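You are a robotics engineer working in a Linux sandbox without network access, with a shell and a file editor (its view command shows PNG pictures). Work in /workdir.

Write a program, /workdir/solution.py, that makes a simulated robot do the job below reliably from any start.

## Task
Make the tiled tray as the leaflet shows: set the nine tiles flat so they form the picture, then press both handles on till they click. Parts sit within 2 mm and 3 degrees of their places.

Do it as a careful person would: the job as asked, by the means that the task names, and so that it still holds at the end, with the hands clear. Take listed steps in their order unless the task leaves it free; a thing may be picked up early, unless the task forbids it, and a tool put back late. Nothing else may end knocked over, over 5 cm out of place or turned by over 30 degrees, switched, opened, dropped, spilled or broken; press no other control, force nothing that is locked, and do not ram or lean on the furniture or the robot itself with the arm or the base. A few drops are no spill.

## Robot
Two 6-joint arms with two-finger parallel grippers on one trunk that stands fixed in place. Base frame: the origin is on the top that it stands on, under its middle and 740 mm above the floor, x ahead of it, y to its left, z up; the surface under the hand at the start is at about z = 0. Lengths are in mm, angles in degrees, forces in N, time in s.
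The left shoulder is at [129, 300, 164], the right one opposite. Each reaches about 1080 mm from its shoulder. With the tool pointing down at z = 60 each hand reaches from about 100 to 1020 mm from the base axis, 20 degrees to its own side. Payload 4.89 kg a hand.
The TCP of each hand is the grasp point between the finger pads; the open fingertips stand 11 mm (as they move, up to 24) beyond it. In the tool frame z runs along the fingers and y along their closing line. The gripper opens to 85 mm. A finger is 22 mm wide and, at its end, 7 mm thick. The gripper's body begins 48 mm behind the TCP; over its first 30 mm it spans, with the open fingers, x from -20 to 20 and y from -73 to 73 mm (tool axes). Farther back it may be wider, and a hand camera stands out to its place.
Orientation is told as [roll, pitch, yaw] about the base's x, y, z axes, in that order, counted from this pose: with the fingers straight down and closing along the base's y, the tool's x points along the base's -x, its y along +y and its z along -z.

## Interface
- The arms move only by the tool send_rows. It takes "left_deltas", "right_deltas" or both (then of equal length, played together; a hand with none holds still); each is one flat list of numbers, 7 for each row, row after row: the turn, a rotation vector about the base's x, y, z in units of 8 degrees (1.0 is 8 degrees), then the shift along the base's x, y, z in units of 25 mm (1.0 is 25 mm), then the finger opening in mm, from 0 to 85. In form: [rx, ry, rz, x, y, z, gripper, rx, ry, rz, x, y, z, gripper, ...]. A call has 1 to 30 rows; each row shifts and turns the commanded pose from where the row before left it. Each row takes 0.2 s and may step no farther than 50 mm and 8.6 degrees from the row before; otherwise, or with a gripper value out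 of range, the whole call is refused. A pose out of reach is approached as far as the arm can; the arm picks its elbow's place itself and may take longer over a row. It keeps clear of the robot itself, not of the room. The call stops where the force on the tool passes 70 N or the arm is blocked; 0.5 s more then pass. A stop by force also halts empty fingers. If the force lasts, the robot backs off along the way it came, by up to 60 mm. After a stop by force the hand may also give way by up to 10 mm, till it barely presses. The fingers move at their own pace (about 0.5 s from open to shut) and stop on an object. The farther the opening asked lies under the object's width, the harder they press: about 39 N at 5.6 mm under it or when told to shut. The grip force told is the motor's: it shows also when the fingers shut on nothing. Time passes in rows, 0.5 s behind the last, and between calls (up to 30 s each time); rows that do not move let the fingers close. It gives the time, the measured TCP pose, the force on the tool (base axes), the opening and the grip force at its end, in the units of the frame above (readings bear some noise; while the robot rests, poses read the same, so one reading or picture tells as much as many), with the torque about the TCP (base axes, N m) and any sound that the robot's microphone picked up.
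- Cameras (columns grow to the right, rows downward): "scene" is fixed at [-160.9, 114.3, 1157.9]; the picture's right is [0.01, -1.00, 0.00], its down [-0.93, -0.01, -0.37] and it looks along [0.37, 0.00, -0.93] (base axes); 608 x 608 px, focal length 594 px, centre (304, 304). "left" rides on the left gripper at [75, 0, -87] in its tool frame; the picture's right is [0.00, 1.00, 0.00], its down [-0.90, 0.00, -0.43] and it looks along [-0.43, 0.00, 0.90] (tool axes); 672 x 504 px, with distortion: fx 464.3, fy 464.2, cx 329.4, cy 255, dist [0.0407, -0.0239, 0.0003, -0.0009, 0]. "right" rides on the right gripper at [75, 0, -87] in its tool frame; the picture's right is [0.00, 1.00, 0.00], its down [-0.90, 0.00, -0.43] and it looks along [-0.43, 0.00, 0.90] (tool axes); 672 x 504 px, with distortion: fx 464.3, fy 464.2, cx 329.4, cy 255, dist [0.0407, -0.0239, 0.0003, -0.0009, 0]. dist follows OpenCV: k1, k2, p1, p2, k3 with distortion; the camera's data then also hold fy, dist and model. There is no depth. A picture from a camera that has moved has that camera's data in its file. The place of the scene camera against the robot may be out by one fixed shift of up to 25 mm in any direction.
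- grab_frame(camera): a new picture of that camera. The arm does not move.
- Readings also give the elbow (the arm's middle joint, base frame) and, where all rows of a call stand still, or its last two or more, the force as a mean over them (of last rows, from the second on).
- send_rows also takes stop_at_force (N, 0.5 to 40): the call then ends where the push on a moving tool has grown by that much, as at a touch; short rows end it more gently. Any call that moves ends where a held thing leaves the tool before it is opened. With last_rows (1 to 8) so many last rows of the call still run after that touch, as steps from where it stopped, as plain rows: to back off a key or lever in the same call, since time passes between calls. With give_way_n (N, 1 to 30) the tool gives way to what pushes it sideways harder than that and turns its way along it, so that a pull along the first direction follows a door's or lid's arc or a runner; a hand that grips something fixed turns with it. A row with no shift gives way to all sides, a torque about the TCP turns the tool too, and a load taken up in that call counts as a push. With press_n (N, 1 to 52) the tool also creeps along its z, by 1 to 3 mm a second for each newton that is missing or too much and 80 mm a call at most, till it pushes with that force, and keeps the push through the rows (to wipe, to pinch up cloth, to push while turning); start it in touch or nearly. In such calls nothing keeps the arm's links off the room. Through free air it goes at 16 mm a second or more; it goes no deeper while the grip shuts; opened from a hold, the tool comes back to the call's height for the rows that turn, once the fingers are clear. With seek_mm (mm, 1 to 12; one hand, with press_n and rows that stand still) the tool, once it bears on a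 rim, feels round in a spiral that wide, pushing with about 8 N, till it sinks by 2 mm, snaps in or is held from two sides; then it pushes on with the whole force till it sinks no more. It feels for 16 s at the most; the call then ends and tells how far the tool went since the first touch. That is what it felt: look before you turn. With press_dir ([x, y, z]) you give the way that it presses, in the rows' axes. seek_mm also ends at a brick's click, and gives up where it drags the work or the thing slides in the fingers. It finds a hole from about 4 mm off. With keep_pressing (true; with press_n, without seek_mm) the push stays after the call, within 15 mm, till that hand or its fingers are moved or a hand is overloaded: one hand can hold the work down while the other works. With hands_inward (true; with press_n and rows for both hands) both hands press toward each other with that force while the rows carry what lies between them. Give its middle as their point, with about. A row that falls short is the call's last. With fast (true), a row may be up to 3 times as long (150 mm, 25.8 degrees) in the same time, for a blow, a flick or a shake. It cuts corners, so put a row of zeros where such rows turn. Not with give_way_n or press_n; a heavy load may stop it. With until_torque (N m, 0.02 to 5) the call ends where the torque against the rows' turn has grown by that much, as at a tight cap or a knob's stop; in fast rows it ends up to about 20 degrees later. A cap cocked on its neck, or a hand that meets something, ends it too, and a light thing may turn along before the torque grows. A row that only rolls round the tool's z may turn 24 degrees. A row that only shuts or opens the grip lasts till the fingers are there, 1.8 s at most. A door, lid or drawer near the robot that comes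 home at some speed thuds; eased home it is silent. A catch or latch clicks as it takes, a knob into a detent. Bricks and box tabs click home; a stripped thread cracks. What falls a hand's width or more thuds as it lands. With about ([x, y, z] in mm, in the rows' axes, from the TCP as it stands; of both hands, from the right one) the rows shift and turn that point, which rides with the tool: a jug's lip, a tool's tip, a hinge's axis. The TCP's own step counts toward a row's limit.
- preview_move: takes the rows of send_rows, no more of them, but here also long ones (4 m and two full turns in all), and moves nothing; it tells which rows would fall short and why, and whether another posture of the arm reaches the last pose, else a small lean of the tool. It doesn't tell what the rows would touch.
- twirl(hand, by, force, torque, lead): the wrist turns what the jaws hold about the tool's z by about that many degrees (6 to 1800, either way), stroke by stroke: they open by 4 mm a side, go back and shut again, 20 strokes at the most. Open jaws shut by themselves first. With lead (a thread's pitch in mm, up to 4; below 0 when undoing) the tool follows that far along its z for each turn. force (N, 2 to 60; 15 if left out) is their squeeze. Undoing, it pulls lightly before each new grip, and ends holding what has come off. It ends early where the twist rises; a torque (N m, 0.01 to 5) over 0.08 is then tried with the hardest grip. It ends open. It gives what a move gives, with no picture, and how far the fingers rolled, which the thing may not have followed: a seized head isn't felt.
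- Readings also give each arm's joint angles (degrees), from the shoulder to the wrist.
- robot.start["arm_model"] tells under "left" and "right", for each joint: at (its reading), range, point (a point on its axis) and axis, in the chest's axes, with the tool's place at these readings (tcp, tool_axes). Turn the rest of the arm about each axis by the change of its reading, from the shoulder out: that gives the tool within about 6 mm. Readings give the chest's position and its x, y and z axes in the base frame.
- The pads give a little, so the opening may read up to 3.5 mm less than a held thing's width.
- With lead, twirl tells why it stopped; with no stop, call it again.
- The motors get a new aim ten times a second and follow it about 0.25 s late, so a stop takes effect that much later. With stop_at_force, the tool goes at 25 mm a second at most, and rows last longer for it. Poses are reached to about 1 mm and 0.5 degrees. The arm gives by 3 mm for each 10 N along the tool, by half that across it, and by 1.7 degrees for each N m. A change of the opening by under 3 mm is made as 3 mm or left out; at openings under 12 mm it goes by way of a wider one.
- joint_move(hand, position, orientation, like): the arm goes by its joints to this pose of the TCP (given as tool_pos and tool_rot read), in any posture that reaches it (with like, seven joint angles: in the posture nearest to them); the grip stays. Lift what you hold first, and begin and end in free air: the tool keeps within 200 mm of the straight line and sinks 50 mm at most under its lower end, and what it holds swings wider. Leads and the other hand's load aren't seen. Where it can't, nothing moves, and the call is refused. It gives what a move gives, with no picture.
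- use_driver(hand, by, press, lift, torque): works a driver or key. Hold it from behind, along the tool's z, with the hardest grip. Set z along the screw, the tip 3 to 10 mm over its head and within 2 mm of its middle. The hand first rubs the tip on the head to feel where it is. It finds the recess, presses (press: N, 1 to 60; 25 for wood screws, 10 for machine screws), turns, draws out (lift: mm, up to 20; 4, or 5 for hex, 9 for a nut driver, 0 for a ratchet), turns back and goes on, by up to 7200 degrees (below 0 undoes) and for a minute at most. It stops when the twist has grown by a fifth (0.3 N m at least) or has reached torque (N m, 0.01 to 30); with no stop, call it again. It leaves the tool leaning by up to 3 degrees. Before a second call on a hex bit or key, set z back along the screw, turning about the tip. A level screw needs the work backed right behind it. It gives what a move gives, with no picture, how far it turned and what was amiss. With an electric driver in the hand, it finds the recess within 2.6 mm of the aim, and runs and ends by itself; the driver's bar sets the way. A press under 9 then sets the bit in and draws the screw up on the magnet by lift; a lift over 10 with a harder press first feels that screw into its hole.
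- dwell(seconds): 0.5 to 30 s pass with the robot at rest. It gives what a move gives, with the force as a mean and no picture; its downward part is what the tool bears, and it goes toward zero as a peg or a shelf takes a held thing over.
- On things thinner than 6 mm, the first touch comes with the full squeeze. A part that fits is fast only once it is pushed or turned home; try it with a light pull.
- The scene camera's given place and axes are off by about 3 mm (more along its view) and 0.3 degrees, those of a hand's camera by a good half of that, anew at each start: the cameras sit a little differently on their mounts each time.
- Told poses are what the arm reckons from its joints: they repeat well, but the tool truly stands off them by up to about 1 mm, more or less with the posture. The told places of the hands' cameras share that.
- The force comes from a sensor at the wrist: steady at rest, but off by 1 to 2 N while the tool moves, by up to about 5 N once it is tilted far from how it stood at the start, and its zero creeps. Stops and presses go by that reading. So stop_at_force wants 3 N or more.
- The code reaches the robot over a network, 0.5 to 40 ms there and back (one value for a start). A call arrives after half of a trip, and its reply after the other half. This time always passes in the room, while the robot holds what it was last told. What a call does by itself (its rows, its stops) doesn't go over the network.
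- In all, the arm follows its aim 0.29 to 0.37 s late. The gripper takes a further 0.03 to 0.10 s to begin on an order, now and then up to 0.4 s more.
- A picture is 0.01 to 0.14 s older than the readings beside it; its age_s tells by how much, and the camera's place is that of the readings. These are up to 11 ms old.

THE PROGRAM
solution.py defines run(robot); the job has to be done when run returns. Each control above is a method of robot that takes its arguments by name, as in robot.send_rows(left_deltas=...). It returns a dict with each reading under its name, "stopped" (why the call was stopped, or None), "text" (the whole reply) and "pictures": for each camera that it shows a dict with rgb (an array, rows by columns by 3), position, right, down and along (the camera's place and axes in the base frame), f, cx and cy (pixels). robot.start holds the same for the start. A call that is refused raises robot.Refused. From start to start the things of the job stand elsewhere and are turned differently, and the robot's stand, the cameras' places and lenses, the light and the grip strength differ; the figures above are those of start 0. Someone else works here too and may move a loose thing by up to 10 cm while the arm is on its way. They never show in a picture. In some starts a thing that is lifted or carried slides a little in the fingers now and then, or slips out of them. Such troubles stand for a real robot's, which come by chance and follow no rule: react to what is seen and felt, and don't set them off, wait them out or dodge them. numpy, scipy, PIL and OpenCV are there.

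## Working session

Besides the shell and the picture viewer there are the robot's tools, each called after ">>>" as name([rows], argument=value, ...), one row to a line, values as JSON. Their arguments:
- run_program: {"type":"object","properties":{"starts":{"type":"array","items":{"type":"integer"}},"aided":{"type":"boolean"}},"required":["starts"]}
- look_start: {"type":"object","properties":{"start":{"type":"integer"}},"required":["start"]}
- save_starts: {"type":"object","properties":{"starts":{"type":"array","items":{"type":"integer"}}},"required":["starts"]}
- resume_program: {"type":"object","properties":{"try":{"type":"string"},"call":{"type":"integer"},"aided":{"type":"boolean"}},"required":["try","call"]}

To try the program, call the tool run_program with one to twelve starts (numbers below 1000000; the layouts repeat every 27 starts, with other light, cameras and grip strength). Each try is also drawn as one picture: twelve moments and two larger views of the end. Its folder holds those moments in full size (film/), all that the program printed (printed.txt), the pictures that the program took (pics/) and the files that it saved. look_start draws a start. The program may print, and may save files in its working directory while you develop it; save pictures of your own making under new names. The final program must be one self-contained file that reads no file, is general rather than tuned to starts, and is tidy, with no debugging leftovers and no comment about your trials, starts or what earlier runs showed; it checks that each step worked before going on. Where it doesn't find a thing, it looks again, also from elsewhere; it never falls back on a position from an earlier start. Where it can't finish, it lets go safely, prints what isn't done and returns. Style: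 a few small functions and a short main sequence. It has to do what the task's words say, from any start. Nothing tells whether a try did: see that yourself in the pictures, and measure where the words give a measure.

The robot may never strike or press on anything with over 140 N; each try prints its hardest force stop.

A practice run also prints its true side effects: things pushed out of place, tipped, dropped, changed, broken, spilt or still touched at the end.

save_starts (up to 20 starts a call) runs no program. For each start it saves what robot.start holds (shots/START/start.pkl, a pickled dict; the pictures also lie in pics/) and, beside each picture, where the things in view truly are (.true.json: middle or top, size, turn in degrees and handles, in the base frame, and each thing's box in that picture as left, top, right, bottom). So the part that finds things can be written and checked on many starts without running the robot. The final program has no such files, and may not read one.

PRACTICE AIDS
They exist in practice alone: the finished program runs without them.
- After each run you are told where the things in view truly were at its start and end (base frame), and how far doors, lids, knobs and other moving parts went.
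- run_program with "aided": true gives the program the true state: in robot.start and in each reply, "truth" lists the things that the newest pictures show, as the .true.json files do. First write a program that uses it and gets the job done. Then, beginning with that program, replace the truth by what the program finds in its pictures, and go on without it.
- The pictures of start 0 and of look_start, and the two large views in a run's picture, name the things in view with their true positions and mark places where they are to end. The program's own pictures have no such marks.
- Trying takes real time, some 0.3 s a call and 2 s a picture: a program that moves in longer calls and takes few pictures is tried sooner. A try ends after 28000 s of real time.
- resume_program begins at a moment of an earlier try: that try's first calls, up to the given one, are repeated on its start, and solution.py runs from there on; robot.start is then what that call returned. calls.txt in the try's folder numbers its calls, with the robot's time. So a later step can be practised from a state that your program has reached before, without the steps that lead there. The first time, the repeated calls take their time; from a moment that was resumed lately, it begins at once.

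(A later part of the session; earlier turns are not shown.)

```bash
cd /workdir; grep -vE "board by|^survey|INHAND|aim board|handles look" runs/035_start108/log.txt | grep -vE "fit .* 0.9[0-9]$|^   (sun|swa|flag|second|first)" | sed -n '/DROP 1 /,$p' | cut -c1-150 | head -150
```

```text
Setback: DROP 1 lighthouse [30.08 -3.12 48.5  -6.7 ] look 16
Setback: slipped out
   hull [ 263.13 -479.99   10.    -85.75    0.      0.  ]
   sardine [ 278.39 -190.18   10.     95.37    0.      0.  ]
   wave [266.69 440.62  10.   -18.59   0.     0.  ]
   mainsail [147.54 168.82  10.     2.48   0.     0.  ]
   lighthouse [306.57 -19.64  28.97 171.12  -0.58  -0.03]
plan lighthouse: left pick [306.72 -19.67  43.77 -98.88   0.03] put [281.87 -22.4   38.8  -91.2    0.  ] previews 26 looks 18 t 404.0 cpu 49
  picked lighthouse gap 49.9 dz [ 0.    0.45 -0.36]
   !! t 419.2 left [358.4 -26.7  60.8 -83.1   0.3] gap 41.9 ['stopped in row 4 (left hand): the held thing left the tool; the commanded pose is now th
Setback: the left arm fell short: stopped in row 4 (left hand): the held thing left the tool; the commanded pose is now the measured one
   hull [ 263.13 -479.99   10.    -85.75    0.      0.  ]
   sardine [ 275.92 -188.54   10.     95.48    0.      0.  ]
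   wave [266.69 440.62  10.   -18.59   0.     0.  ]
   mainsail [147.54 168.82  10.     2.48   0.     0.  ]
   lighthouse [ 320.75  -23.34   27.2  -179.34   -4.72   -1.36]
plan lighthouse: left pick [322.22 -23.75  44.94 -89.34   1.36] put [281.94 -22.37  41.8  -91.21   0.  ] previews 33 looks 21 t 429.0 cpu 52
   !! t 438.9 left [322.4  -24.3   46.6  -88.91   1.2 ] gap 42.2 ['stopped in row 3 (left hand): the held thing left the tool; the commanded pose is n
Setback: the fingers didn't close on the lighthouse
   hull [ 263.13 -479.99   10.    -85.75    0.      0.  ]
   sardine [ 275.92 -188.54   10.     95.48    0.      0.  ]
   wave [266.69 440.62  10.   -18.59   0.     0.  ]
   mainsail [147.54 168.82  10.     2.48   0.     0.  ]
   lighthouse [ 328.71  -24.11   26.5  -179.01   -5.37    0.84]
plan lighthouse: none previews 36 looks 24 t 450.0 cpu 55
plan lighthouse: none previews 36 looks 24 t 450.0 cpu 56
Setback: no arm can take the lighthouse
   hull [ 263.13 -479.99   10.    -85.75    0.      0.  ]
   sardine [ 275.92 -188.54   10.     95.48    0.      0.  ]
   wave [266.69 440.62  10.   -18.59   0.     0.  ]
   mainsail [147.54 168.82  10.     2.48   0.     0.  ]
   lighthouse [ 328.97  -23.95   26.74 -178.95   -5.36    0.89]
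plan lighthouse: none previews 38 looks 26 t 456.7 cpu 59
plan lighthouse: none previews 38 looks 26 t 456.7 cpu 60
Setback: no arm can take the lighthouse
   hull [ 263.13 -479.99   10.    -85.75    0.      0.  ]
   sardine [ 275.92 -188.54   10.     95.48    0.      0.  ]
   wave [266.69 440.62  10.   -18.59   0.     0.  ]
   mainsail [147.54 168.82  10.     2.48   0.     0.  ]
   lighthouse [ 328.75  -23.9    26.76 -178.91   -5.09    0.93]
plan mainsail: none previews 40 looks 28 t 463.4 cpu 63
plan mainsail: left pick [147.77 163.45  23.64 -87.52  15.  ] put [133.38 115.81  23.64 -51.09  15.  ] previews 42 looks 28 t 463.4 cpu 64
  picked mainsail gap 49.9 dz [-0.   -0.17 -0.24]
plan mainsail: none previews 44 looks 29 t 485.9 cpu 65
plan mainsail: left pick [133.38 115.81  23.64 -51.09  15.  ] put [133.38 115.81  23.64 -51.09  15.  ] previews 46 looks 29 t 485.9 cpu 66
  picked mainsail gap 49.9 dz [ 0.    0.86 -0.04]
plan mainsail: none previews 48 looks 30 t 504.9 cpu 66
plan mainsail: left pick [130.   120.    21.5  -51.09   0.  ] put [130.   120.    21.5  -51.09   0.  ] previews 50 looks 30 t 504.9 cpu 67
  picked mainsail gap 49.9 dz [0.   0.19 0.5 ]
plan mainsail: none previews 52 looks 31 t 524.2 cpu 68
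plan mainsail: left pick [ 130.    120.     21.5  -141.09    0.  ] put [130.   120.    21.5  -51.09   0.  ] previews 54 looks 31 t 524.2 cpu 69
  picked mainsail gap 49.9 dz [-0.08  0.    0.  ]
plan mainsail: none previews 56 looks 32 t 547.3 cpu 70
plan mainsail: left pick [136.53 111.91  24.21 -51.09  30.  ] put [136.53 111.91  24.21 -51.09  30.  ] previews 58 looks 32 t 547.3 cpu 71
  picked mainsail gap 49.9 dz [-0.6   0.   -0.21]
plan sardine: left pick [ 275.92 -188.54   21.5     5.48    0.  ] put [392.19  29.74  35.5   88.76   0.  ] previews 62 looks 33 t 566.5 cpu 71
  picked sardine gap 49.9 dz [0.   0.09 0.1 ]
  DOWN True [ 0.16  0.01  3.5   0.19 -0.2 ] [ 0.3 -0.2  2.6]
  TAMP sardine True [0.75 0.02 0.04 0.16 0.2 ]
  SEAT [-0.12  0.22  0.    0.11  0.    0.  ]
plan wave: right pick [266.69 440.62  21.5   71.41   0.  ] put [283.07  32.77  35.5  -91.26   0.  ] previews 68 looks 36 t 609.4 cpu 73
calibrated right [ 0.65  1.67 -3.07 -0.37  0.26  0.28] board [336.58 -23.86   0.   179.25   0.     0.  ]
Setback: there is no way to the wave
   hull [ 263.13 -479.99   10.    -85.75    0.      0.  ]
   lighthouse [ 328.75  -23.9    26.76 -178.91   -5.09    0.93]
   mainsail [130.   120.    10.   128.91   0.     0.  ]
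   wave [266.89 439.02  10.   -18.59   0.     0.  ]
plan wave: right pick [266.89 439.02  21.5  161.41   0.  ] put [283.46  31.89  35.5   -1.26   0.  ] previews 116 looks 45 t 674.4 cpu 78
  picked wave gap 49.9 dz [ 0.43 -0.    0.8 ]
Setback: DROP 3 wave [ 29.76  35.3   45.2  -45.07] look 47
Setback: slipped out
   hull [ 263.13 -479.99   10.    -85.75    0.      0.  ]
   lighthouse [ 328.1   -23.17   25.84 -178.49   -5.75   -0.58]
   mainsail [130.   120.    10.   128.91   0.     0.  ]
   wave [302.46 -61.57  36.89 134.98   0.72  -7.15]
plan wave: right pick [301.02 -62.74  51.57  44.98  -7.15] put [283.04  31.4   38.8   89.27   0.  ] previews 124 looks 49 t 720.9 cpu 81
  picked wave gap 49.9 dz [0.   0.37 0.78]
Setback: DROP 4 wave [-36.89  70.37  47.62  -2.17] look 50
Setback: slipped out
   hull [ 263.13 -479.99   10.    -85.75    0.      0.  ]
   lighthouse [ 329.2   -24.61   28.66 -178.59   -3.77    0.41]
   mainsail [130.   120.    10.   128.91   0.     0.  ]
   wave [375.87 -96.72  34.23 176.83   0.1    0.28]
plan wave: right pick [375.85 -96.65  49.03  86.83   0.28] put [282.63  31.48  38.8   89.22   0.  ] previews 131 looks 52 t 750.7 cpu 85
  picked wave gap 49.9 dz [0.   0.16 0.17]
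Setback: DROP 5 wave [ 54.33 -55.1   48.63  -0.12] look 53
Setback: slipped out
   hull [ 263.13 -479.99   10.    -85.75    0.      0.  ]
   lighthouse [ 329.2   -24.61   28.66 -178.59   -3.77    0.41]
   mainsail [128.39 120.25  10.   129.46   0.     0.  ]
   wave [283.63  32.22  23.71 179.07   0.32   0.46]
  TAMP wave True [-0.27  0.03  0.64 -0.02 -0.3 ]
  SEAT [-0.84 -0.88  0.   -0.16  0.    0.  ]
plan hull: none previews 136 looks 56 t 783.9 cpu 88
plan hull: right pick [ 273.5  -479.22   24.21    4.25   30.  ] put [ 320.24 -238.2    24.21    9.95   30.  ] previews 138 looks 56 t 783.9 cpu 89
  picked hull gap 49.9 dz [-0.   -0.18  0.29]
plan hull: right pick [ 310.   -240.     21.5     9.95    0.  ] put [337.26  30.53  35.5  -90.78   0.  ] previews 142 looks 57 t 805.9 cpu 89
  picked hull gap 49.9 dz [-0.   -0.09  0.  ]
Setback: DROP 6 hull [-19.93 -51.5   49.2    5.78] look 58
Setback: slipped out
   lighthouse [ 328.68  -24.04   27.62 -178.77   -2.62   -0.03]
   mainsail [128.39 120.25  10.   129.46   0.     0.  ]
   hull [ 352.94   28.51   34.29 -174.25   11.35    2.07]
plan hull: right pick [349.99  28.75  48.79  95.75   2.07] put [336.9   30.72  38.8   89.27   0.  ] previews 149 looks 60 t 836.3 cpu 92
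Setback: the fingers didn't close on the hull
   lighthouse [ 329.4   -25.26   26.75 -178.63   -5.79    0.46]
   mainsail [128.39 120.25  10.   129.46   0.     0.  ]
   hull [ 347.22   28.     31.11 -173.04    8.66    4.3 ]
plan hull: right pick [344.41  29.    48.66  96.96   4.3 ] put [337.28  30.67  41.8   89.21   0.  ] previews 154 looks 63 t 856.7 cpu 95
Setback: the fingers didn't close on the hull
   lighthouse [ 329.41  -23.77   28.07 -178.48   -6.49   -0.41]
   mainsail [128.39 120.25  10.   129.46   0.     0.  ]
   hull [ 340.07   29.82   31.66 -173.11    7.87    6.24]
plan hull: right pick [337.43  31.45  49.19  96.89   6.24] put [337.26  30.79  41.8   89.3    0.  ] previews 159 looks 66 t 877.3 cpu 99
Setback: the fingers didn't close on the hull
   lighthouse [ 325.9   -23.97   27.49 -177.56   -4.35    0.94]
   mainsail [128.39 120.25  10.   129.46   0.     0.  ]
   hull [ 335.25   28.72   29.22 -174.73    3.71    5.37]
plan lighthouse: none previews 162 looks 69 t 897.5 cpu 102
plan lighthouse: none previews 162 looks 69 t 897.5 cpu 103
Setback: no arm can take the lighthouse
   mainsail [128.39 120.25  10.   129.46   0.     0.  ]
   hull [ 335.49   28.98   29.28 -174.45    4.1     6.38]
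   lighthouse [ 326.23  -23.97   26.74 -177.63   -5.69    0.87]
plan lighthouse: none previews 164 looks 71 t 904.3 cpu 106
plan lighthouse: none previews 164 looks 71 t 904.3 cpu 106
Setback: no arm can take the lighthouse
   mainsail [128.39 120.25  10.   129.46   0.     0.  ]
   hull [ 335.38   29.02   29.39 -174.53    4.12    6.52]
   lighthouse [ 326.04  -23.92   26.7  -177.67   -5.66    0.92]
plan lighthouse: none previews 166 looks 73 t 911.2 cpu 110
plan lighthouse: none previews 166 looks 73 t 911.2 cpu 110
Setback: no arm can take the lighthouse
   mainsail [128.39 120.25  10.   129.46   0.     0.  ]
   hull [ 335.33   28.82   29.6  -174.45    4.29    6.6 ]
   lighthouse [ 326.07  -24.08   27.05 -177.6    -5.07    0.8 ]
plan lighthouse: none previews 168 looks 75 t 918.0 cpu 113
plan lighthouse: none previews 168 looks 75 t 918.0 cpu 114
Setback: no arm can take the lighthouse
   mainsail [128.39 120.25  10.   129.46   0.     0.  ]
   hull [ 335.28   28.9    29.56 -174.5     4.04    6.56]
   lighthouse [ 325.95  -24.05   26.66 -177.64   -5.7     1.02]
plan lighthouse: none previews 170 looks 77 t 924.8 cpu 117
plan lighthouse: none previews 170 looks 77 t 924.8 cpu 117
Setback: no arm can take the lighthouse
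   mainsail [128.39 120.25  10.   129.46   0.     0.  ]
   hull [ 335.28   28.94   29.57 -174.52    3.97    6.53]
   lighthouse [ 325.97  -23.96   27.01 -177.65   -5.22    0.59]
plan mainsail: none previews 172 looks 79 t 931.4 cpu 120
plan mainsail: right pick [132.54 123.68  23.64  39.46  15.  ] put [131.98 125.    23.64  68.36  15.  ] previews 174 looks 79 t 931.4 cpu 121
```

```bash
cd /workdir && cat src/a_head.py src/b_vision.py
```

```text
"""Make the tiled tray: set the nine picture tiles into the board, then press on both handles.

Lengths are in mm and angles in degrees.  Things have 4 x 4 frames in the robot's base frame.
A hand pose is [x, y, z, yaw, pitch]: the fingers' closing line always stays level.
"""
import collections
import itertools
import re

import cv2
import numpy as np
from scipy.ndimage import binary_fill_holes
from scipy.spatial.transform import Rotation

# The parts.  A tile's frame is the middle of its face, with x to the picture's right.  The
# board's is the middle of its underside, with x along it.  A handle's lies midway between its
# feet, with x along the bar and z up the posts.
TILE, TILE_HEIGHT, PITCH = 50.0, 10.0, 54.5
BOARD, BOARD_TOP, RIB_TOP, TILES_TOP = np.array([244.0, 188.0]), 14.0, 18.0, 24.0
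PEG_X, PEG_TOP = 107.0, 24.0
POST_X, POST_RADIUS, BAR, HANDLE_HEIGHT = 42.0, 9.0, np.array([108.0, 14.0, 13.0]), 42.0

# Column and row of each tile.  The rows go in the leaflet's order, each with its ends first,
# which leaves the fingers the most room.
CELLS = {"sun": (-1, 1), "swallow": (1, 1), "flag": (0, 1),
         "foresail": (-1, 0), "lighthouse": (1, 0), "mainsail": (0, 0),
         "sardine": (-1, -1), "wave": (1, -1), "hull": (0, -1)}
HANDLES = ["first handle", "second handle"]
PARTS = [*CELLS, *HANDLES]

TABLE_COLOUR = np.array([112.0, 138.0, 106.0])


# ---------------------------------------------------------------- frames and fitting

def frame(x=0.0, y=0.0, z=0.0, yaw=0.0, pitch=0.0, roll=0.0):
    result = np.eye(4)
    result[:3, :3] = Rotation.from_euler("xyz", [roll, pitch, yaw], degrees=True).as_matrix()
    result[:3, 3] = x, y, z
    return result


def apply(place, points):
    return np.asarray(points, float) @ place[:3, :3].T + place[:3, 3]


def wrap(angle):
    return (angle + 180) % 360 - 180


def yaw_of(place):
    return np.degrees(np.arctan2(place[1, 0], place[0, 0]))


def tilt_of(place):
    return np.degrees(np.arccos(np.clip(place[2, 2], -1, 1)))


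def apart(a, b):
    """Level distance between two frames."""
    return np.linalg.norm(a[:2, 3] - b[:2, 3])


def near(a, b, distance, angle):
    return apart(a, b) < distance and abs(wrap(yaw_of(a) - yaw_of(b))) < angle


def corners(low, high):
    return np.array(list(itertools.product(*zip(low, high))), float)


def grid(xs, ys, z=0.0):
    x, y = np.meshgrid(xs, ys)
    return np.stack([x, y, np.full(x.shape, z)], -1)


def nudged(place, step):
    """A frame shifted and turned about its own origin: x, y, z, yaw, pitch, roll in base axes."""
    result = frame(0, 0, 0, *step[3:]) @ place
    result[:3, 3] = place[:3, 3] + step[:3]
    return result


FLAT, UPRIGHT, FREE = [0, 1, 3], [0, 1, 2, 3], [0, 1, 2, 3, 4, 5]


def solve(residuals, count, probe=0.2, rounds=8):
    """Gauss-Newton from zero for `count` unknowns."""
    x = np.zeros(count)
    for _ in range(rounds):
        slopes = np.stack([residuals(x + d) - residuals(x - d) for d in np.eye(count) * probe], 1)
        step = np.linalg.lstsq(slopes / (2 * probe), -residuals(x), rcond=1e-4)[0]
        x += np.clip(step, -5, 5)
        if np.abs(step).max() < probe / 8:
            break
    return x


def refine(place, residuals, axes, probe=0.2):
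    """The frame near `place`, moved only along `axes`, with the least squared residuals."""
    spread = np.eye(6)[axes]
    return nudged(place, solve(lambda x: residuals(nudged(place, x @ spread)), len(axes), probe) @ spread)


def blur(image, sigma):
    return cv2.GaussianBlur(image, (0, 0), sigma)


def fill_hull(image, pixels, value):
    points = np.round(np.clip(pixels, -9000, 9000) * 16).astype(np.int32)
    cv2.fillConvexPoly(image, cv2.convexHull(points), value, shift=4)


# ---------------------------------------------------------------- pictures

CAMERA_AT, CAMERA_LEAN = np.array([75.0, 0.0, -87.0]), 25.5
MOUNTING = frame(*CAMERA_AT, pitch=-CAMERA_LEAN) @ frame(yaw=90)


def tip_length(opening):
    """How far the fingertips stand beyond the TCP."""
    return np.interp(opening, [0, 18, 35, 50, 60, 70, 85], [23.8, 24.0, 22.9, 20.8, 18.8, 16.3, 11.0])


def finger_boxes(opening):
    """One finger as boxes in the tool frame, each as its low and its high corner."""
    tip, pad = tip_length(opening), opening / 2
    return [((-11, pad, tip - 40), (11, pad + 7, tip)),
            ((-11, pad, tip - 40), (11, pad + 15, tip - 14)),
            ((-19, pad, tip - 70), (19, pad + 30, tip - 38))]


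class View:
    """A picture from a hand camera, with its colours scaled so that the table looks standard."""

    def __init__(self, picture, tool, opening, mounting):
        self.tool, self.camera = tool, tool @ mounting
        self.focal = np.array([picture["f"], picture.get("fy", picture["f"])])
        self.centre = np.array([picture["cx"], picture["cy"]])
        self.dist = np.array(picture.get("dist", np.zeros(5)), float)
        self.rgb = picture["rgb"].astype(np.float32)
        red, green, blue = cv2.split(blur(self.rgb, 1))
        table, overexposed = (green > 1.04 * red) & (green > 1.1 * blue) & (green > 50), red > 240
        if table.mean() > 0.01:
            self.rgb *= TABLE_COLOUR / np.median(self.rgb[table], 0)
        red, green, blue = cv2.split(blur(self.rgb, 0.8))
        self.green = np.float32((red < 0.93 * green) & (blue < 0.91 * green) & (green > 35) & ~overexposed)
        self.wood = np.float32((red > 1.08 * green) & (green > 1.18 * blue) & (green > 35))
        least = np.minimum(red, green)
        self.blueness = (blue - least) / (blue + least + 20)
        self.blue = np.clip((self.blueness - 0.02) / 0.12, 0, 1)
        self.open, self.tray = np.ones_like(self.green), None
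        for box, side in itertools.product(finger_boxes(opening), (1, -1)):
            self.hide(apply(tool, corners(*box) * [1, side, 1]))

    def project(self, points):
        local = (points - self.camera[:3, 3]) @ self.camera[:3, :3]
        flat = np.clip(local[..., :2] / np.maximum(local[..., 2:], 1), -1.3, 1.3)
        x, y = flat[..., 0], flat[..., 1]
        k1, k2, p1, p2, k3 = self.dist
        r = x * x + y * y
        gain = 1 + r * (k1 + r * (k2 + r * k3))
        bent = [x * gain + 2 * p1 * x * y + p2 * (r + 2 * x * x), y * gain + 2 * p2 * x * y + p1 * (r + 2 * y * y)]
        return np.stack(bent, -1) * self.focal + self.centre

    def on_level(self, pixels, z, camera=None):
        """Where the rays through these pixels meet the height z."""
        camera = self.camera if camera is None else camera
        flat = (np.reshape(pixels, (-1, 1, 2)) - self.centre) / self.focal
        flat = cv2.undistortPoints(flat, np.eye(3), self.dist)[:, 0]
        rays = np.c_[flat, np.ones(len(flat))] @ camera[:3, :3].T
        return camera[:3, 3] + rays * ((z - camera[2, 3]) / np.minimum(rays[:, 2], -0.05))[:, None]

    def sample(self, image, points):
        """The image's values at a grid of points in space; zero outside the picture."""
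        return cv2.remap(image, np.float32(self.project(points)), None, cv2.INTER_LINEAR)

    def hide(self, points):
        """Mark what a convex body covers in the picture as not seen."""
        fill_hull(self.open, self.project(points), 0)

    def pixel_size(self, place):
        return np.linalg.norm(place[:3, 3] - self.camera[:3, 3]) / self.focal[0]


# The table as a map: rows run along y, columns along x.
MAP_STEP, MAP_ORIGIN = 2.0, np.array([-200.0, -900.0])
MAP_POINTS = grid(np.arange(MAP_ORIGIN[0], 860, MAP_STEP), np.arange(MAP_ORIGIN[1], 900, MAP_STEP))


def on_map(points):
    return (np.asarray(points)[..., :2] - MAP_ORIGIN) / MAP_STEP


# ---------------------------------------------------------------- finding tiles

ART_SCALE, ART_HALF = 8, 85


def draw_picture():
    """The leaflet's picture over the whole board, x to the right and y downward from its middle."""
    white, sky, navy, yellow, red = (220, 212, 198), (160, 175, 198), (42, 66, 135), (220, 175, 40), (200, 62, 40)
    art = np.full((2 * ART_HALF * ART_SCALE,) * 2 + (3,), white, np.uint8)

    def shape(colour, points):
        pixels = (np.reshape(points, (-1, 2)) + ART_HALF) * ART_SCALE - 0.5
        cv2.fillPoly(art, [np.round(pixels * 16).astype(np.int32)], colour, shift=4)

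    def stroke(colour, width, points):
        points = np.reshape(points, (-1, 2))
        along = np.gradient(points, axis=0)
        side = along[:, ::-1] * [1, -1] / np.linalg.norm(along, axis=1)[:, None] * width / 2
        shape(colour, np.r_[points + side, (points - side)[::-1]])

    def disc(colour, x, y, radius):
        turn = np.linspace(0, 2 * np.pi, 40)
        shape(colour, np.c_[x + radius * np.cos(turn), y + radius * np.sin(turn)])

    def wave(start, end, y, height, period, crest):
        x = np.linspace(start, end, 200)
        return np.c_[x, y - height * np.cos(2 * np.pi * (x - crest) / period)]

    shape(sky, np.r_[wave(-80, 80, 22.9, 2.3, 23.6, 6.2), [(80, 80), (-80, 80)]])
    disc(yellow, -50.8, -50.8, 9.6)
    for turn in np.radians(np.arange(0, 360, 30)):
        stroke(yellow, 1.9, np.outer([12.2, 18.5], [np.cos(turn), np.sin(turn)]) - 50.8)
    shape(sky, [-8, -42.7, -58.7, 19.4, -8, 19.4])
    stroke(navy, 1.1, [-8, -42.7, -58.7, 19.4])
    stroke(navy, 1.1, [-58.7, 19.4, -8, 19.4])
    shape(navy, [-1.5, -49.1, 36.1, 19.3, -1.5, 19.3])
    stroke(navy, 1.9, [-4.7, -66.9, -4.7, 27])
    shape(red, [-4.7, -66.7, 16, -61.3, -4.7, -55.7])
    bird = np.array([(0, 0), (3, -4), (9.7, -3), (3, 0), (2, 8.8), (0, 4.8)])
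    for x, y, size in (42.7, -59.7, 1), (57.2, -43.2, 0.76):
        shape(navy, np.r_[bird, bird[::-1] * [-1, 1]] * size + [x, y])
    shape(navy, [40.6, 27, 45.9, 16.3, 75, 12.9, 75, 27])
    for colour, top, bottom, narrow, wide in ((navy, -23.2, -17.6, 0, 5.7), (yellow, -17.6, -11.1, 3.2, 3.2),
                                              (red, -11.1, -1.7, 3.9, 4.8), (red, 5.1, 16.4, 5.4, 6.5)):
        shape(colour, [55.5 - narrow, top, 55.5 + narrow, top, 55.5 + wide, bottom, 55.5 - wide, bottom])
    shape(yellow, [-51.3, 27, 37.2, 27, 21, 48.8, -23.8, 48.8])
    stroke(navy, 1.9, [-45.8, 31.5, 32.8, 33.7])
    for x in -12.9, 0, 12.9:
        disc(navy, x, 40.8, 2.2)
    fish = np.array([(-67.6, 0), (-64.5, 2.5), (-60, 4.2), (-55, 4.6), (-48, 3.5), (-38.5, 0.6), (-32.8, 4.6), (-35.2, 0)])
    shape(navy, np.r_[fish, fish[::-1] * [1, -1]] + [0, 57.1])
    disc(white, -63.5, 56.8, 1.2)
    stroke(white, 0.9, [-57.4, 58.1, -41, 57.6])
    stroke(white, 0.9, [-60, 54.2, -58.9, 57.1, -60, 60])
    for start, y in (36, 45.7), (27, 55.5), (-19.5, 65.2):
        stroke(navy, 1.3, wave(start, 71.9, y, 2, 18.6, 44.3))
    for colour, inner in (yellow, 73.3), (navy, 75.2):
        edge = round((ART_HALF - inner) * ART_SCALE)
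        art[:edge] = art[-edge:] = art[:, :edge] = art[:, -edge:] = colour
    return blur(art.astype(np.float32), 1.5)


PICTURE = draw_picture()


def tile_face(name, points, art=PICTURE):
    """The colours of a tile's face at a grid of points in its own frame."""
    pixels = ((points[..., :2] + np.array(CELLS[name]) * PITCH) * [1, -1] + ART_HALF) * ART_SCALE - 0.5
    return cv2.remap(art, np.float32(pixels), None, cv2.INTER_LINEAR)


FACE_GRID = grid(np.arange(-24, 24.1, 0.5), np.arange(-24, 24.1, 0.5))


def pattern(colours, seen, size):
    """A patch without its shadows and gloss: fine less coarse blur, scaled by its local strength."""
    def mean(image, sigma):
        return np.atleast_3d(blur(image * seen[..., None], sigma)) / (blur(seen, sigma)[..., None] + 1e-3)

    band = mean(colours, size) - mean(colours, 2 * size)
    strength = np.sqrt(mean((band * band).mean(2, keepdims=True), 3 * size) + 9)
    return (band * seen[..., None] / strength)[::2, ::2].ravel()


def fit_tile(view, name, place, axes):
    """Lay the tile's face over the picture.  Gives its frame and a score of up to 1."""
    face = blur(tile_face(name, FACE_GRID), max(0.3, 1.8 * view.pixel_size(place)))
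    for size, free in (4, FLAT), (1.5, axes):
        seen = np.float32(view.sample(view.open, apply(place, FACE_GRID)) > 0.99)
        if seen.mean() < 0.6:
            return place, 0.0

        def shown(at):
            return pattern(view.sample(view.rgb, apply(at, FACE_GRID)), seen, size)

        model = pattern(face, seen, size)
        place = refine(place, lambda at: shown(at) - model, free)
    found = shown(place)
    return place, float(found @ model / (np.linalg.norm(found) * np.linalg.norm(model) + 1e-6))


def score_of(fit):
    return fit[1]


def fit_any_tile(view, name, place):
    """As fit_tile, at the height and tilt expected unless the picture clearly shows others."""
    flat, score = fit_tile(view, name, place, FLAT)
    if not 0.3 < score < 0.93:
        return flat, score
    free, better = fit_tile(view, name, flat, FREE)
    return (free, better) if better > score + 0.08 and -5 < free[2, 3] - place[2, 3] < 45 else (flat, score)


def unit_rows(patches):
    patches = (patches - patches.mean(1, keepdims=True)).reshape(len(patches), -1)
    return patches / (np.linalg.norm(patches, axis=1, keepdims=True) + 1e-6)


DISC = np.array([(x, y) for x in range(-11, 12) for y in range(-11, 12) if x * x + y * y <= 130])
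TURNS = np.arange(0, 360, 7.5)


def turned_faces():
    """Every tile's face in every turn, sampled on a disc of map cells."""
    art, disc = blur(PICTURE, 1.5 * ART_SCALE), np.c_[DISC * MAP_STEP, np.zeros(len(DISC))]
    points = np.array([apply(frame(yaw=-turn), disc) for turn in TURNS])
    return {name: unit_rows(tile_face(name, points, art)) for name in CELLS}


FACES = turned_faces()


def find_tiles(view, names):
    """The named tiles that the view shows face up: {name: (frame, score)}."""
    level = MAP_POINTS + [0, 0, TILE_HEIGHT]
    colours = blur(view.sample(view.rgb, level), 0.6)
    red, _, blue = cv2.split(cv2.blur(colours, (19, 19)))
    solid = cv2.blur(view.sample(view.open * (1 - view.green), level), (19, 19)) > 0.93
    solid &= (blue > np.maximum(red / 2, 60)) & (level[..., 0] < 640)
    rows, columns = np.nonzero(solid[12:-12, 12:-12])
    if not len(rows):
        return {}
    rows, columns = rows + 12, columns + 12
    patches = unit_rows(colours[rows[:, None] + DISC[:, 1], columns[:, None] + DISC[:, 0]])
    found = {}
    for name in names:
        match = patches @ FACES[name].T
        best, spot = match.max(0), match.argmax(0)
        peaks = (best >= np.maximum(np.roll(best, 1), np.roll(best, -1))) & (best > max(0.6, best.max() - 0.15))
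        fits = [fit_tile(view, name, frame(*level[rows[spot[k]], columns[spot[k]]], TURNS[k]), FLAT)
                for k in [k for k in np.argsort(-best) if peaks[k]][:4]]
        found[name] = fit_any_tile(view, name, max(fits, key=score_of)[0]) if fits else (None, 0)
    return {name: fit for name, fit in found.items() if fit[1] > TILE_SCORE}


TILE_SCORE = 0.75


# ---------------------------------------------------------------- finding the board

def board_edges(view, place, reach):
    """Points of the board's top edge against the table: their pixels, and their edges' normals."""
    eye = apply(np.linalg.inv(place), view.camera[:3, 3])
    redness = view.rgb[..., 0] - view.rgb[..., 1]
    offsets = np.arange(-reach - 2, reach + 2.01, 0.2)
    pixels, normals = [np.zeros((0, 2))], [np.zeros((0, 3))]
    for normal in np.array([(1, 0, 0), (-1, 0, 0), (0, 1, 0), (0, -1, 0)]):
        along = normal[[1, 0, 2]]
        depth, length = abs(normal[:2]) @ BOARD / 2, abs(along[:2]) @ BOARD / 2
        if eye @ normal > depth - 3:
            continue
        line = np.arange(-length + 6, length - 5, 1.0)[:, None] * along + normal * depth + [0, 0, BOARD_TOP]
        points = apply(place, line[:, None] + offsets[:, None] * normal)
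        drop = -np.gradient(blur(view.sample(redness, points), 3), axis=1)
        green, wood, seen = (view.sample(mask, points) for mask in (view.green, view.wood, view.open))
        for i in range(0, len(line), 3):
            k = 10 + drop[i, 10:-10].argmax()
            near = slice(k - 10, k + 11)
            if green[i, k + 10] > 0.5 and wood[i, k - 10] > 0.5 and seen[i, near].min() > 0.99:
                weights = np.maximum(drop[i, near] - drop[i, k] / 3, 1e-9)
                pixels.append(view.project(weights @ points[i, near] / weights.sum())[None])
                normals.append(normal[None])
    return np.concatenate(pixels), np.concatenate(normals)


def edge_misfit(view, place, edges, camera=None):
    pixels, normals = edges
    points = apply(np.linalg.inv(place), view.on_level(pixels, BOARD_TOP, camera))
    return (points * normals).sum(1) - abs(normals[:, :2]) @ BOARD / 2


def fit_board(view, place, reach=8):
    """The board's frame from its outline, with the edge points that agree with it."""
    for reach, tolerance in (reach, 3), (3, 1.5):
        edges = board_edges(view, place, reach)
        if len(edges[0]) < 12:
            break
        errors, start = np.zeros(len(edges[0])), place
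        for _ in range(3):
            weights = 1 / np.sqrt(1 + (errors / (tolerance / 3)) ** 2)
            place = refine(place, lambda at: np.r_[weights * edge_misfit(view, at, edges),
                                                   0.2 * (at - start)[:2, 3]], FLAT)
            errors = edge_misfit(view, place, edges)
        edges = tuple(part[abs(errors) < tolerance] for part in edges)
    return place, edges


def fit_mounting(views, board):
    """The camera's frame in the tool's and the board's frame that suit all views, or None."""
    def unpack(x):
        return mounting @ frame(*x[:3], *x[3:6] / 8), nudged(board, [*x[6:8], 0, x[8] / 2, 0, 0])

    def misfit(x):
        mount, place = unpack(x)
        return np.concatenate([edge_misfit(view, place, edges, view.tool @ mount) for view, edges in shots])

    mounting = MOUNTING
    for reach in 12, 4, 3:
        for view in views:
            view.camera = view.tool @ mounting
        shots = [(view, fit_board(view, board, reach)[1]) for view in views]
        if sum(len(edges[0]) > 40 for _, edges in shots) < 3:
            return None
        weights = 1
        for _ in range(3):
            x = solve(lambda x: np.r_[weights * misfit(x), 0.4 * x[:6]], 9)
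            errors = misfit(x)
            weights = 1 / np.sqrt(1 + (errors / 0.5) ** 2)
        mounting, board = unpack(x)
    return (mounting, board) if np.percentile(abs(errors), 90) < 0.7 else None


def find_board(wood, green, like):
    """Where the maps show a wooden rectangle with table all round it, turned most like a given frame."""
    wood, green = (cv2.resize(np.float32(mask), None, fx=0.5, fy=0.5, interpolation=cv2.INTER_AREA)
                   for mask in (wood, green))
    points, best = grid(np.arange(-180, 181, 2 * MAP_STEP), np.arange(-180, 181, 2 * MAP_STEP)), (0, None)
    for yaw in yaw_of(like) + np.arange(-90, 90, 3):
        outside = (abs(apply(frame(yaw=-yaw), points)[..., :2]) - BOARD / 2).max(-1)
        rim, ring = np.float32((outside < 0) & (outside > -12)), np.float32((outside > 0) & (outside < 16))
        score = (cv2.filter2D(wood, -1, rim / rim.sum()) + cv2.filter2D(green, -1, ring / ring.sum())) / 2
        row, column = np.unravel_index(score.argmax(), score.shape)
        if score[row, column] > best[0]:
            best = score[row, column], frame(*MAP_POINTS[2 * row, 2 * column] + [1, 1, 0], yaw)
    return best[1] if best[0] > 0.75 else None


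def pocket(name):
    """The frame of a seated tile in the board's."""
    return frame(*np.array(CELLS[name]) * PITCH, TILES_TOP)


def tile_body(place):
    return apply(place, corners((-TILE / 2, -TILE / 2, -TILE_HEIGHT), (TILE / 2, TILE / 2, 0)))


# ---------------------------------------------------------------- finding handles

def handle_parts():
    """The handle as convex bodies: its bar, and each post with its taper."""
    turn = np.linspace(0, 2 * np.pi, 24, endpoint=False)
    under = HANDLE_HEIGHT - BAR[2]
    inner = corners([*(1.5 - BAR[:2] / 2), under + 1.5], [*(BAR[:2] / 2 - 1.5), HANDLE_HEIGHT - 1.5])
    rounding = corners((-1, -1, -1), (1, 1, 1)) * 0.87
    bar = (inner[:, None] + np.r_[rounding, 1.5 * np.eye(3), -1.5 * np.eye(3)]).reshape(-1, 3)
    post = np.concatenate([np.c_[radius * np.cos(turn), radius * np.sin(turn), np.full(24, z)]
                           for radius, z in ((POST_RADIUS, 0), (POST_RADIUS, 13.5), (6, under))])
    return [bar, post + [POST_X, 0, 0], post - [POST_X, 0, 0]]


HANDLE_PARTS = handle_parts()

# How a handle can rest on the table, about the middle of its outline.
STANDING, LYING = frame(), frame(0, 0, 8.45, roll=94) @ frame(z=-HANDLE_HEIGHT / 2)
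RESTS = [STANDING, LYING, frame(yaw=180) @ LYING, frame(z=HANDLE_HEIGHT, roll=180)]


def stands(place):
    return tilt_of(place) < 35


def on_table(place):
    """Whether a handle stands or lies flat on the table."""
    return any((abs(place[2] - rest[2]) < [0.1, 0.1, 0.1, 4]).all() for rest in (STANDING, LYING))


def handle_body(place):
    return apply(place, np.concatenate(HANDLE_PARTS))


def without_glare(blue):
    """A mask of blue with the holes filled that highlights leave in it."""
    blue = cv2.morphologyEx(blue, cv2.MORPH_CLOSE, np.ones((3, 3)))
    return np.maximum(blue, cv2.erode(np.float32(binary_fill_holes(blue > 0.5)), None))


def fit_handle(view, place, axes, widths=(4.0, 1.2, 0.5)):
    """Lay the handle's outline over the blue in the picture.  Gives its frame and a score of up to 1."""
    size = view.pixel_size(place)
    for width in widths:
        pixels, sigma = view.project(handle_body(place)), max(width / size, 1)
        low = np.maximum(pixels.min(0) - 4 * sigma - 4, 0).astype(int)
        high = np.minimum(pixels.max(0) + 4 * sigma + 4, view.blue.shape[::-1]).astype(int)
        if (high - low).min() < 10:
            return place, 0.0
        window = slice(low[1], high[1]), slice(low[0], high[0])

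        def outline(at):
            fine = np.zeros((high - low)[::-1] * 3, np.uint8)
            for part in HANDLE_PARTS:
                fill_hull(fine, (view.project(apply(at, part)) - low) * 3 + 1, 255)
            return np.float32(cv2.resize(fine, tuple(high - low), interpolation=cv2.INTER_AREA)) / 255

        zone = view.open[window] * (blur(outline(place), sigma + 1) > 0.002)
        blue, skip = without_glare(view.blue[window] * view.open[window]), int(sigma)
        place = refine(place, lambda at: blur((outline(at) - blue) * zone, sigma)[::skip, ::skip].ravel(),
                       axes, probe=width / 2)
    model = outline(place)
    whole = (model * zone).sum() > 0.5 * model.sum() > 0
    return place, float(whole * (np.minimum(model, blue) * zone).sum() / ((np.maximum(model, blue) * zone).sum() + 1))


def blue_share(view, place):
    """How much of a handle's outline is blue in the picture."""
    outline = np.zeros_like(view.blue)
    for part in HANDLE_PARTS:
        fill_hull(outline, view.project(apply(place, part)), 1)
    return (outline * without_glare(view.blue * view.open)).sum() / ((outline * view.open).sum() + 1)


def disc_kernel(diameter):
    return cv2.getStructuringElement(cv2.MORPH_ELLIPSE, (int(diameter) | 1,) * 2)


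NAVY = cv2.dilate(cv2.morphologyEx(np.float32(PICTURE[..., 0] < 110), cv2.MORPH_OPEN, disc_kernel(3 * ART_SCALE)),
                  disc_kernel(4 * ART_SCALE))


def allow_for_tray(view, board):
    """Keep the blues of the tiles in the board from being taken for a handle's."""
    pixels = grid(*map(np.arange, view.blue.shape[::-1]))
    points = apply(np.linalg.inv(board), view.on_level(pixels[..., :2], TILES_TOP)).reshape(pixels.shape)
    inside, deep = abs(points[..., :2]).max(-1) < 1.5 * PITCH, np.clip((view.blueness - 0.13) / 0.06, 0, 1)
    view.blue[inside] = cv2.morphologyEx(deep, cv2.MORPH_OPEN, disc_kernel(3 / view.pixel_size(board)))[inside]
    view.open[inside] *= 1 - tile_face("mainsail", points, NAVY)[inside]
    view.tray = board


def support(view, place):
    """Whether a handle reaches the tray, and how far it is above the tray or the table."""
    if view.tray is None:
        return False, handle_body(place)[:, 2].min()
    points = apply(np.linalg.inv(view.tray), handle_body(place))
    outside = (abs(points[:, :2]) - BOARD / 2).max(1)
    ground = np.select([abs(points[:, :2]).max(1) < 1.4 * PITCH, outside < -3], [TILES_TOP, BOARD_TOP])
    return outside.min() < 8, (points[:, 2] - ground).min()


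def fit_any_handle(view, places):
    """The best good fit from several frames in which a handle could rest.  On the tray it may be tilted."""
    def good(fit):
        on_tray, gap = support(view, fit[0])
        return -4 < gap < 8 and fit[1] > (0.73 if on_tray else 0.8)

    def likelihood(fit):
        return fit[1] - 0.05 * (tilt_of(fit[0]) > 150)

    fits = sorted((fit_handle(view, place, FLAT) for place in places), key=likelihood, reverse=True)
    for place, score in fits[:4]:
        if score > 0.4 and support(view, place)[0]:
            place, score = fit_handle(view, place, FREE)
            fits.append((place @ frame(yaw=180 * (place[2, 1] < 0)), score - 0.03))
    return max(filter(good, fits), key=likelihood, default=(None, 0))


def find_handles(view):
    """The handles that the view shows on the table or on the tray: [(frame, score)]."""
    blue = np.uint8(view.sample(view.blue * view.open, MAP_POINTS + [0, 0, 15]) > 0.5)
    unseen = view.sample(view.open, MAP_POINTS + [0, 0, 15]) < 0.9
    blue |= cv2.morphologyEx(blue, cv2.MORPH_CLOSE, disc_kernel(15)) & unseen
    found = []
    for contour in cv2.findContours(blue, cv2.RETR_EXTERNAL, cv2.CHAIN_APPROX_NONE)[0]:
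        centre, size, angle = cv2.minAreaRect(contour)
        if 75 < max(size) * MAP_STEP < 170 and 8 < min(size) * MAP_STEP < 75:
            pixel = view.project(np.r_[np.array(centre) * MAP_STEP + MAP_ORIGIN, 15])
            spots = [frame(*view.on_level(pixel, level + 15)[0, :2], level, angle + 90 * (size[1] > size[0]))
                     for level in (0, BOARD_TOP, TILES_TOP)]
            spots = spots if support(view, spots[-1])[0] else spots[:1]
            found.append(fit_any_handle(view, [spot @ rest for spot in spots for rest in RESTS]))
    return [fit for fit in found if fit[0] is not None]
```

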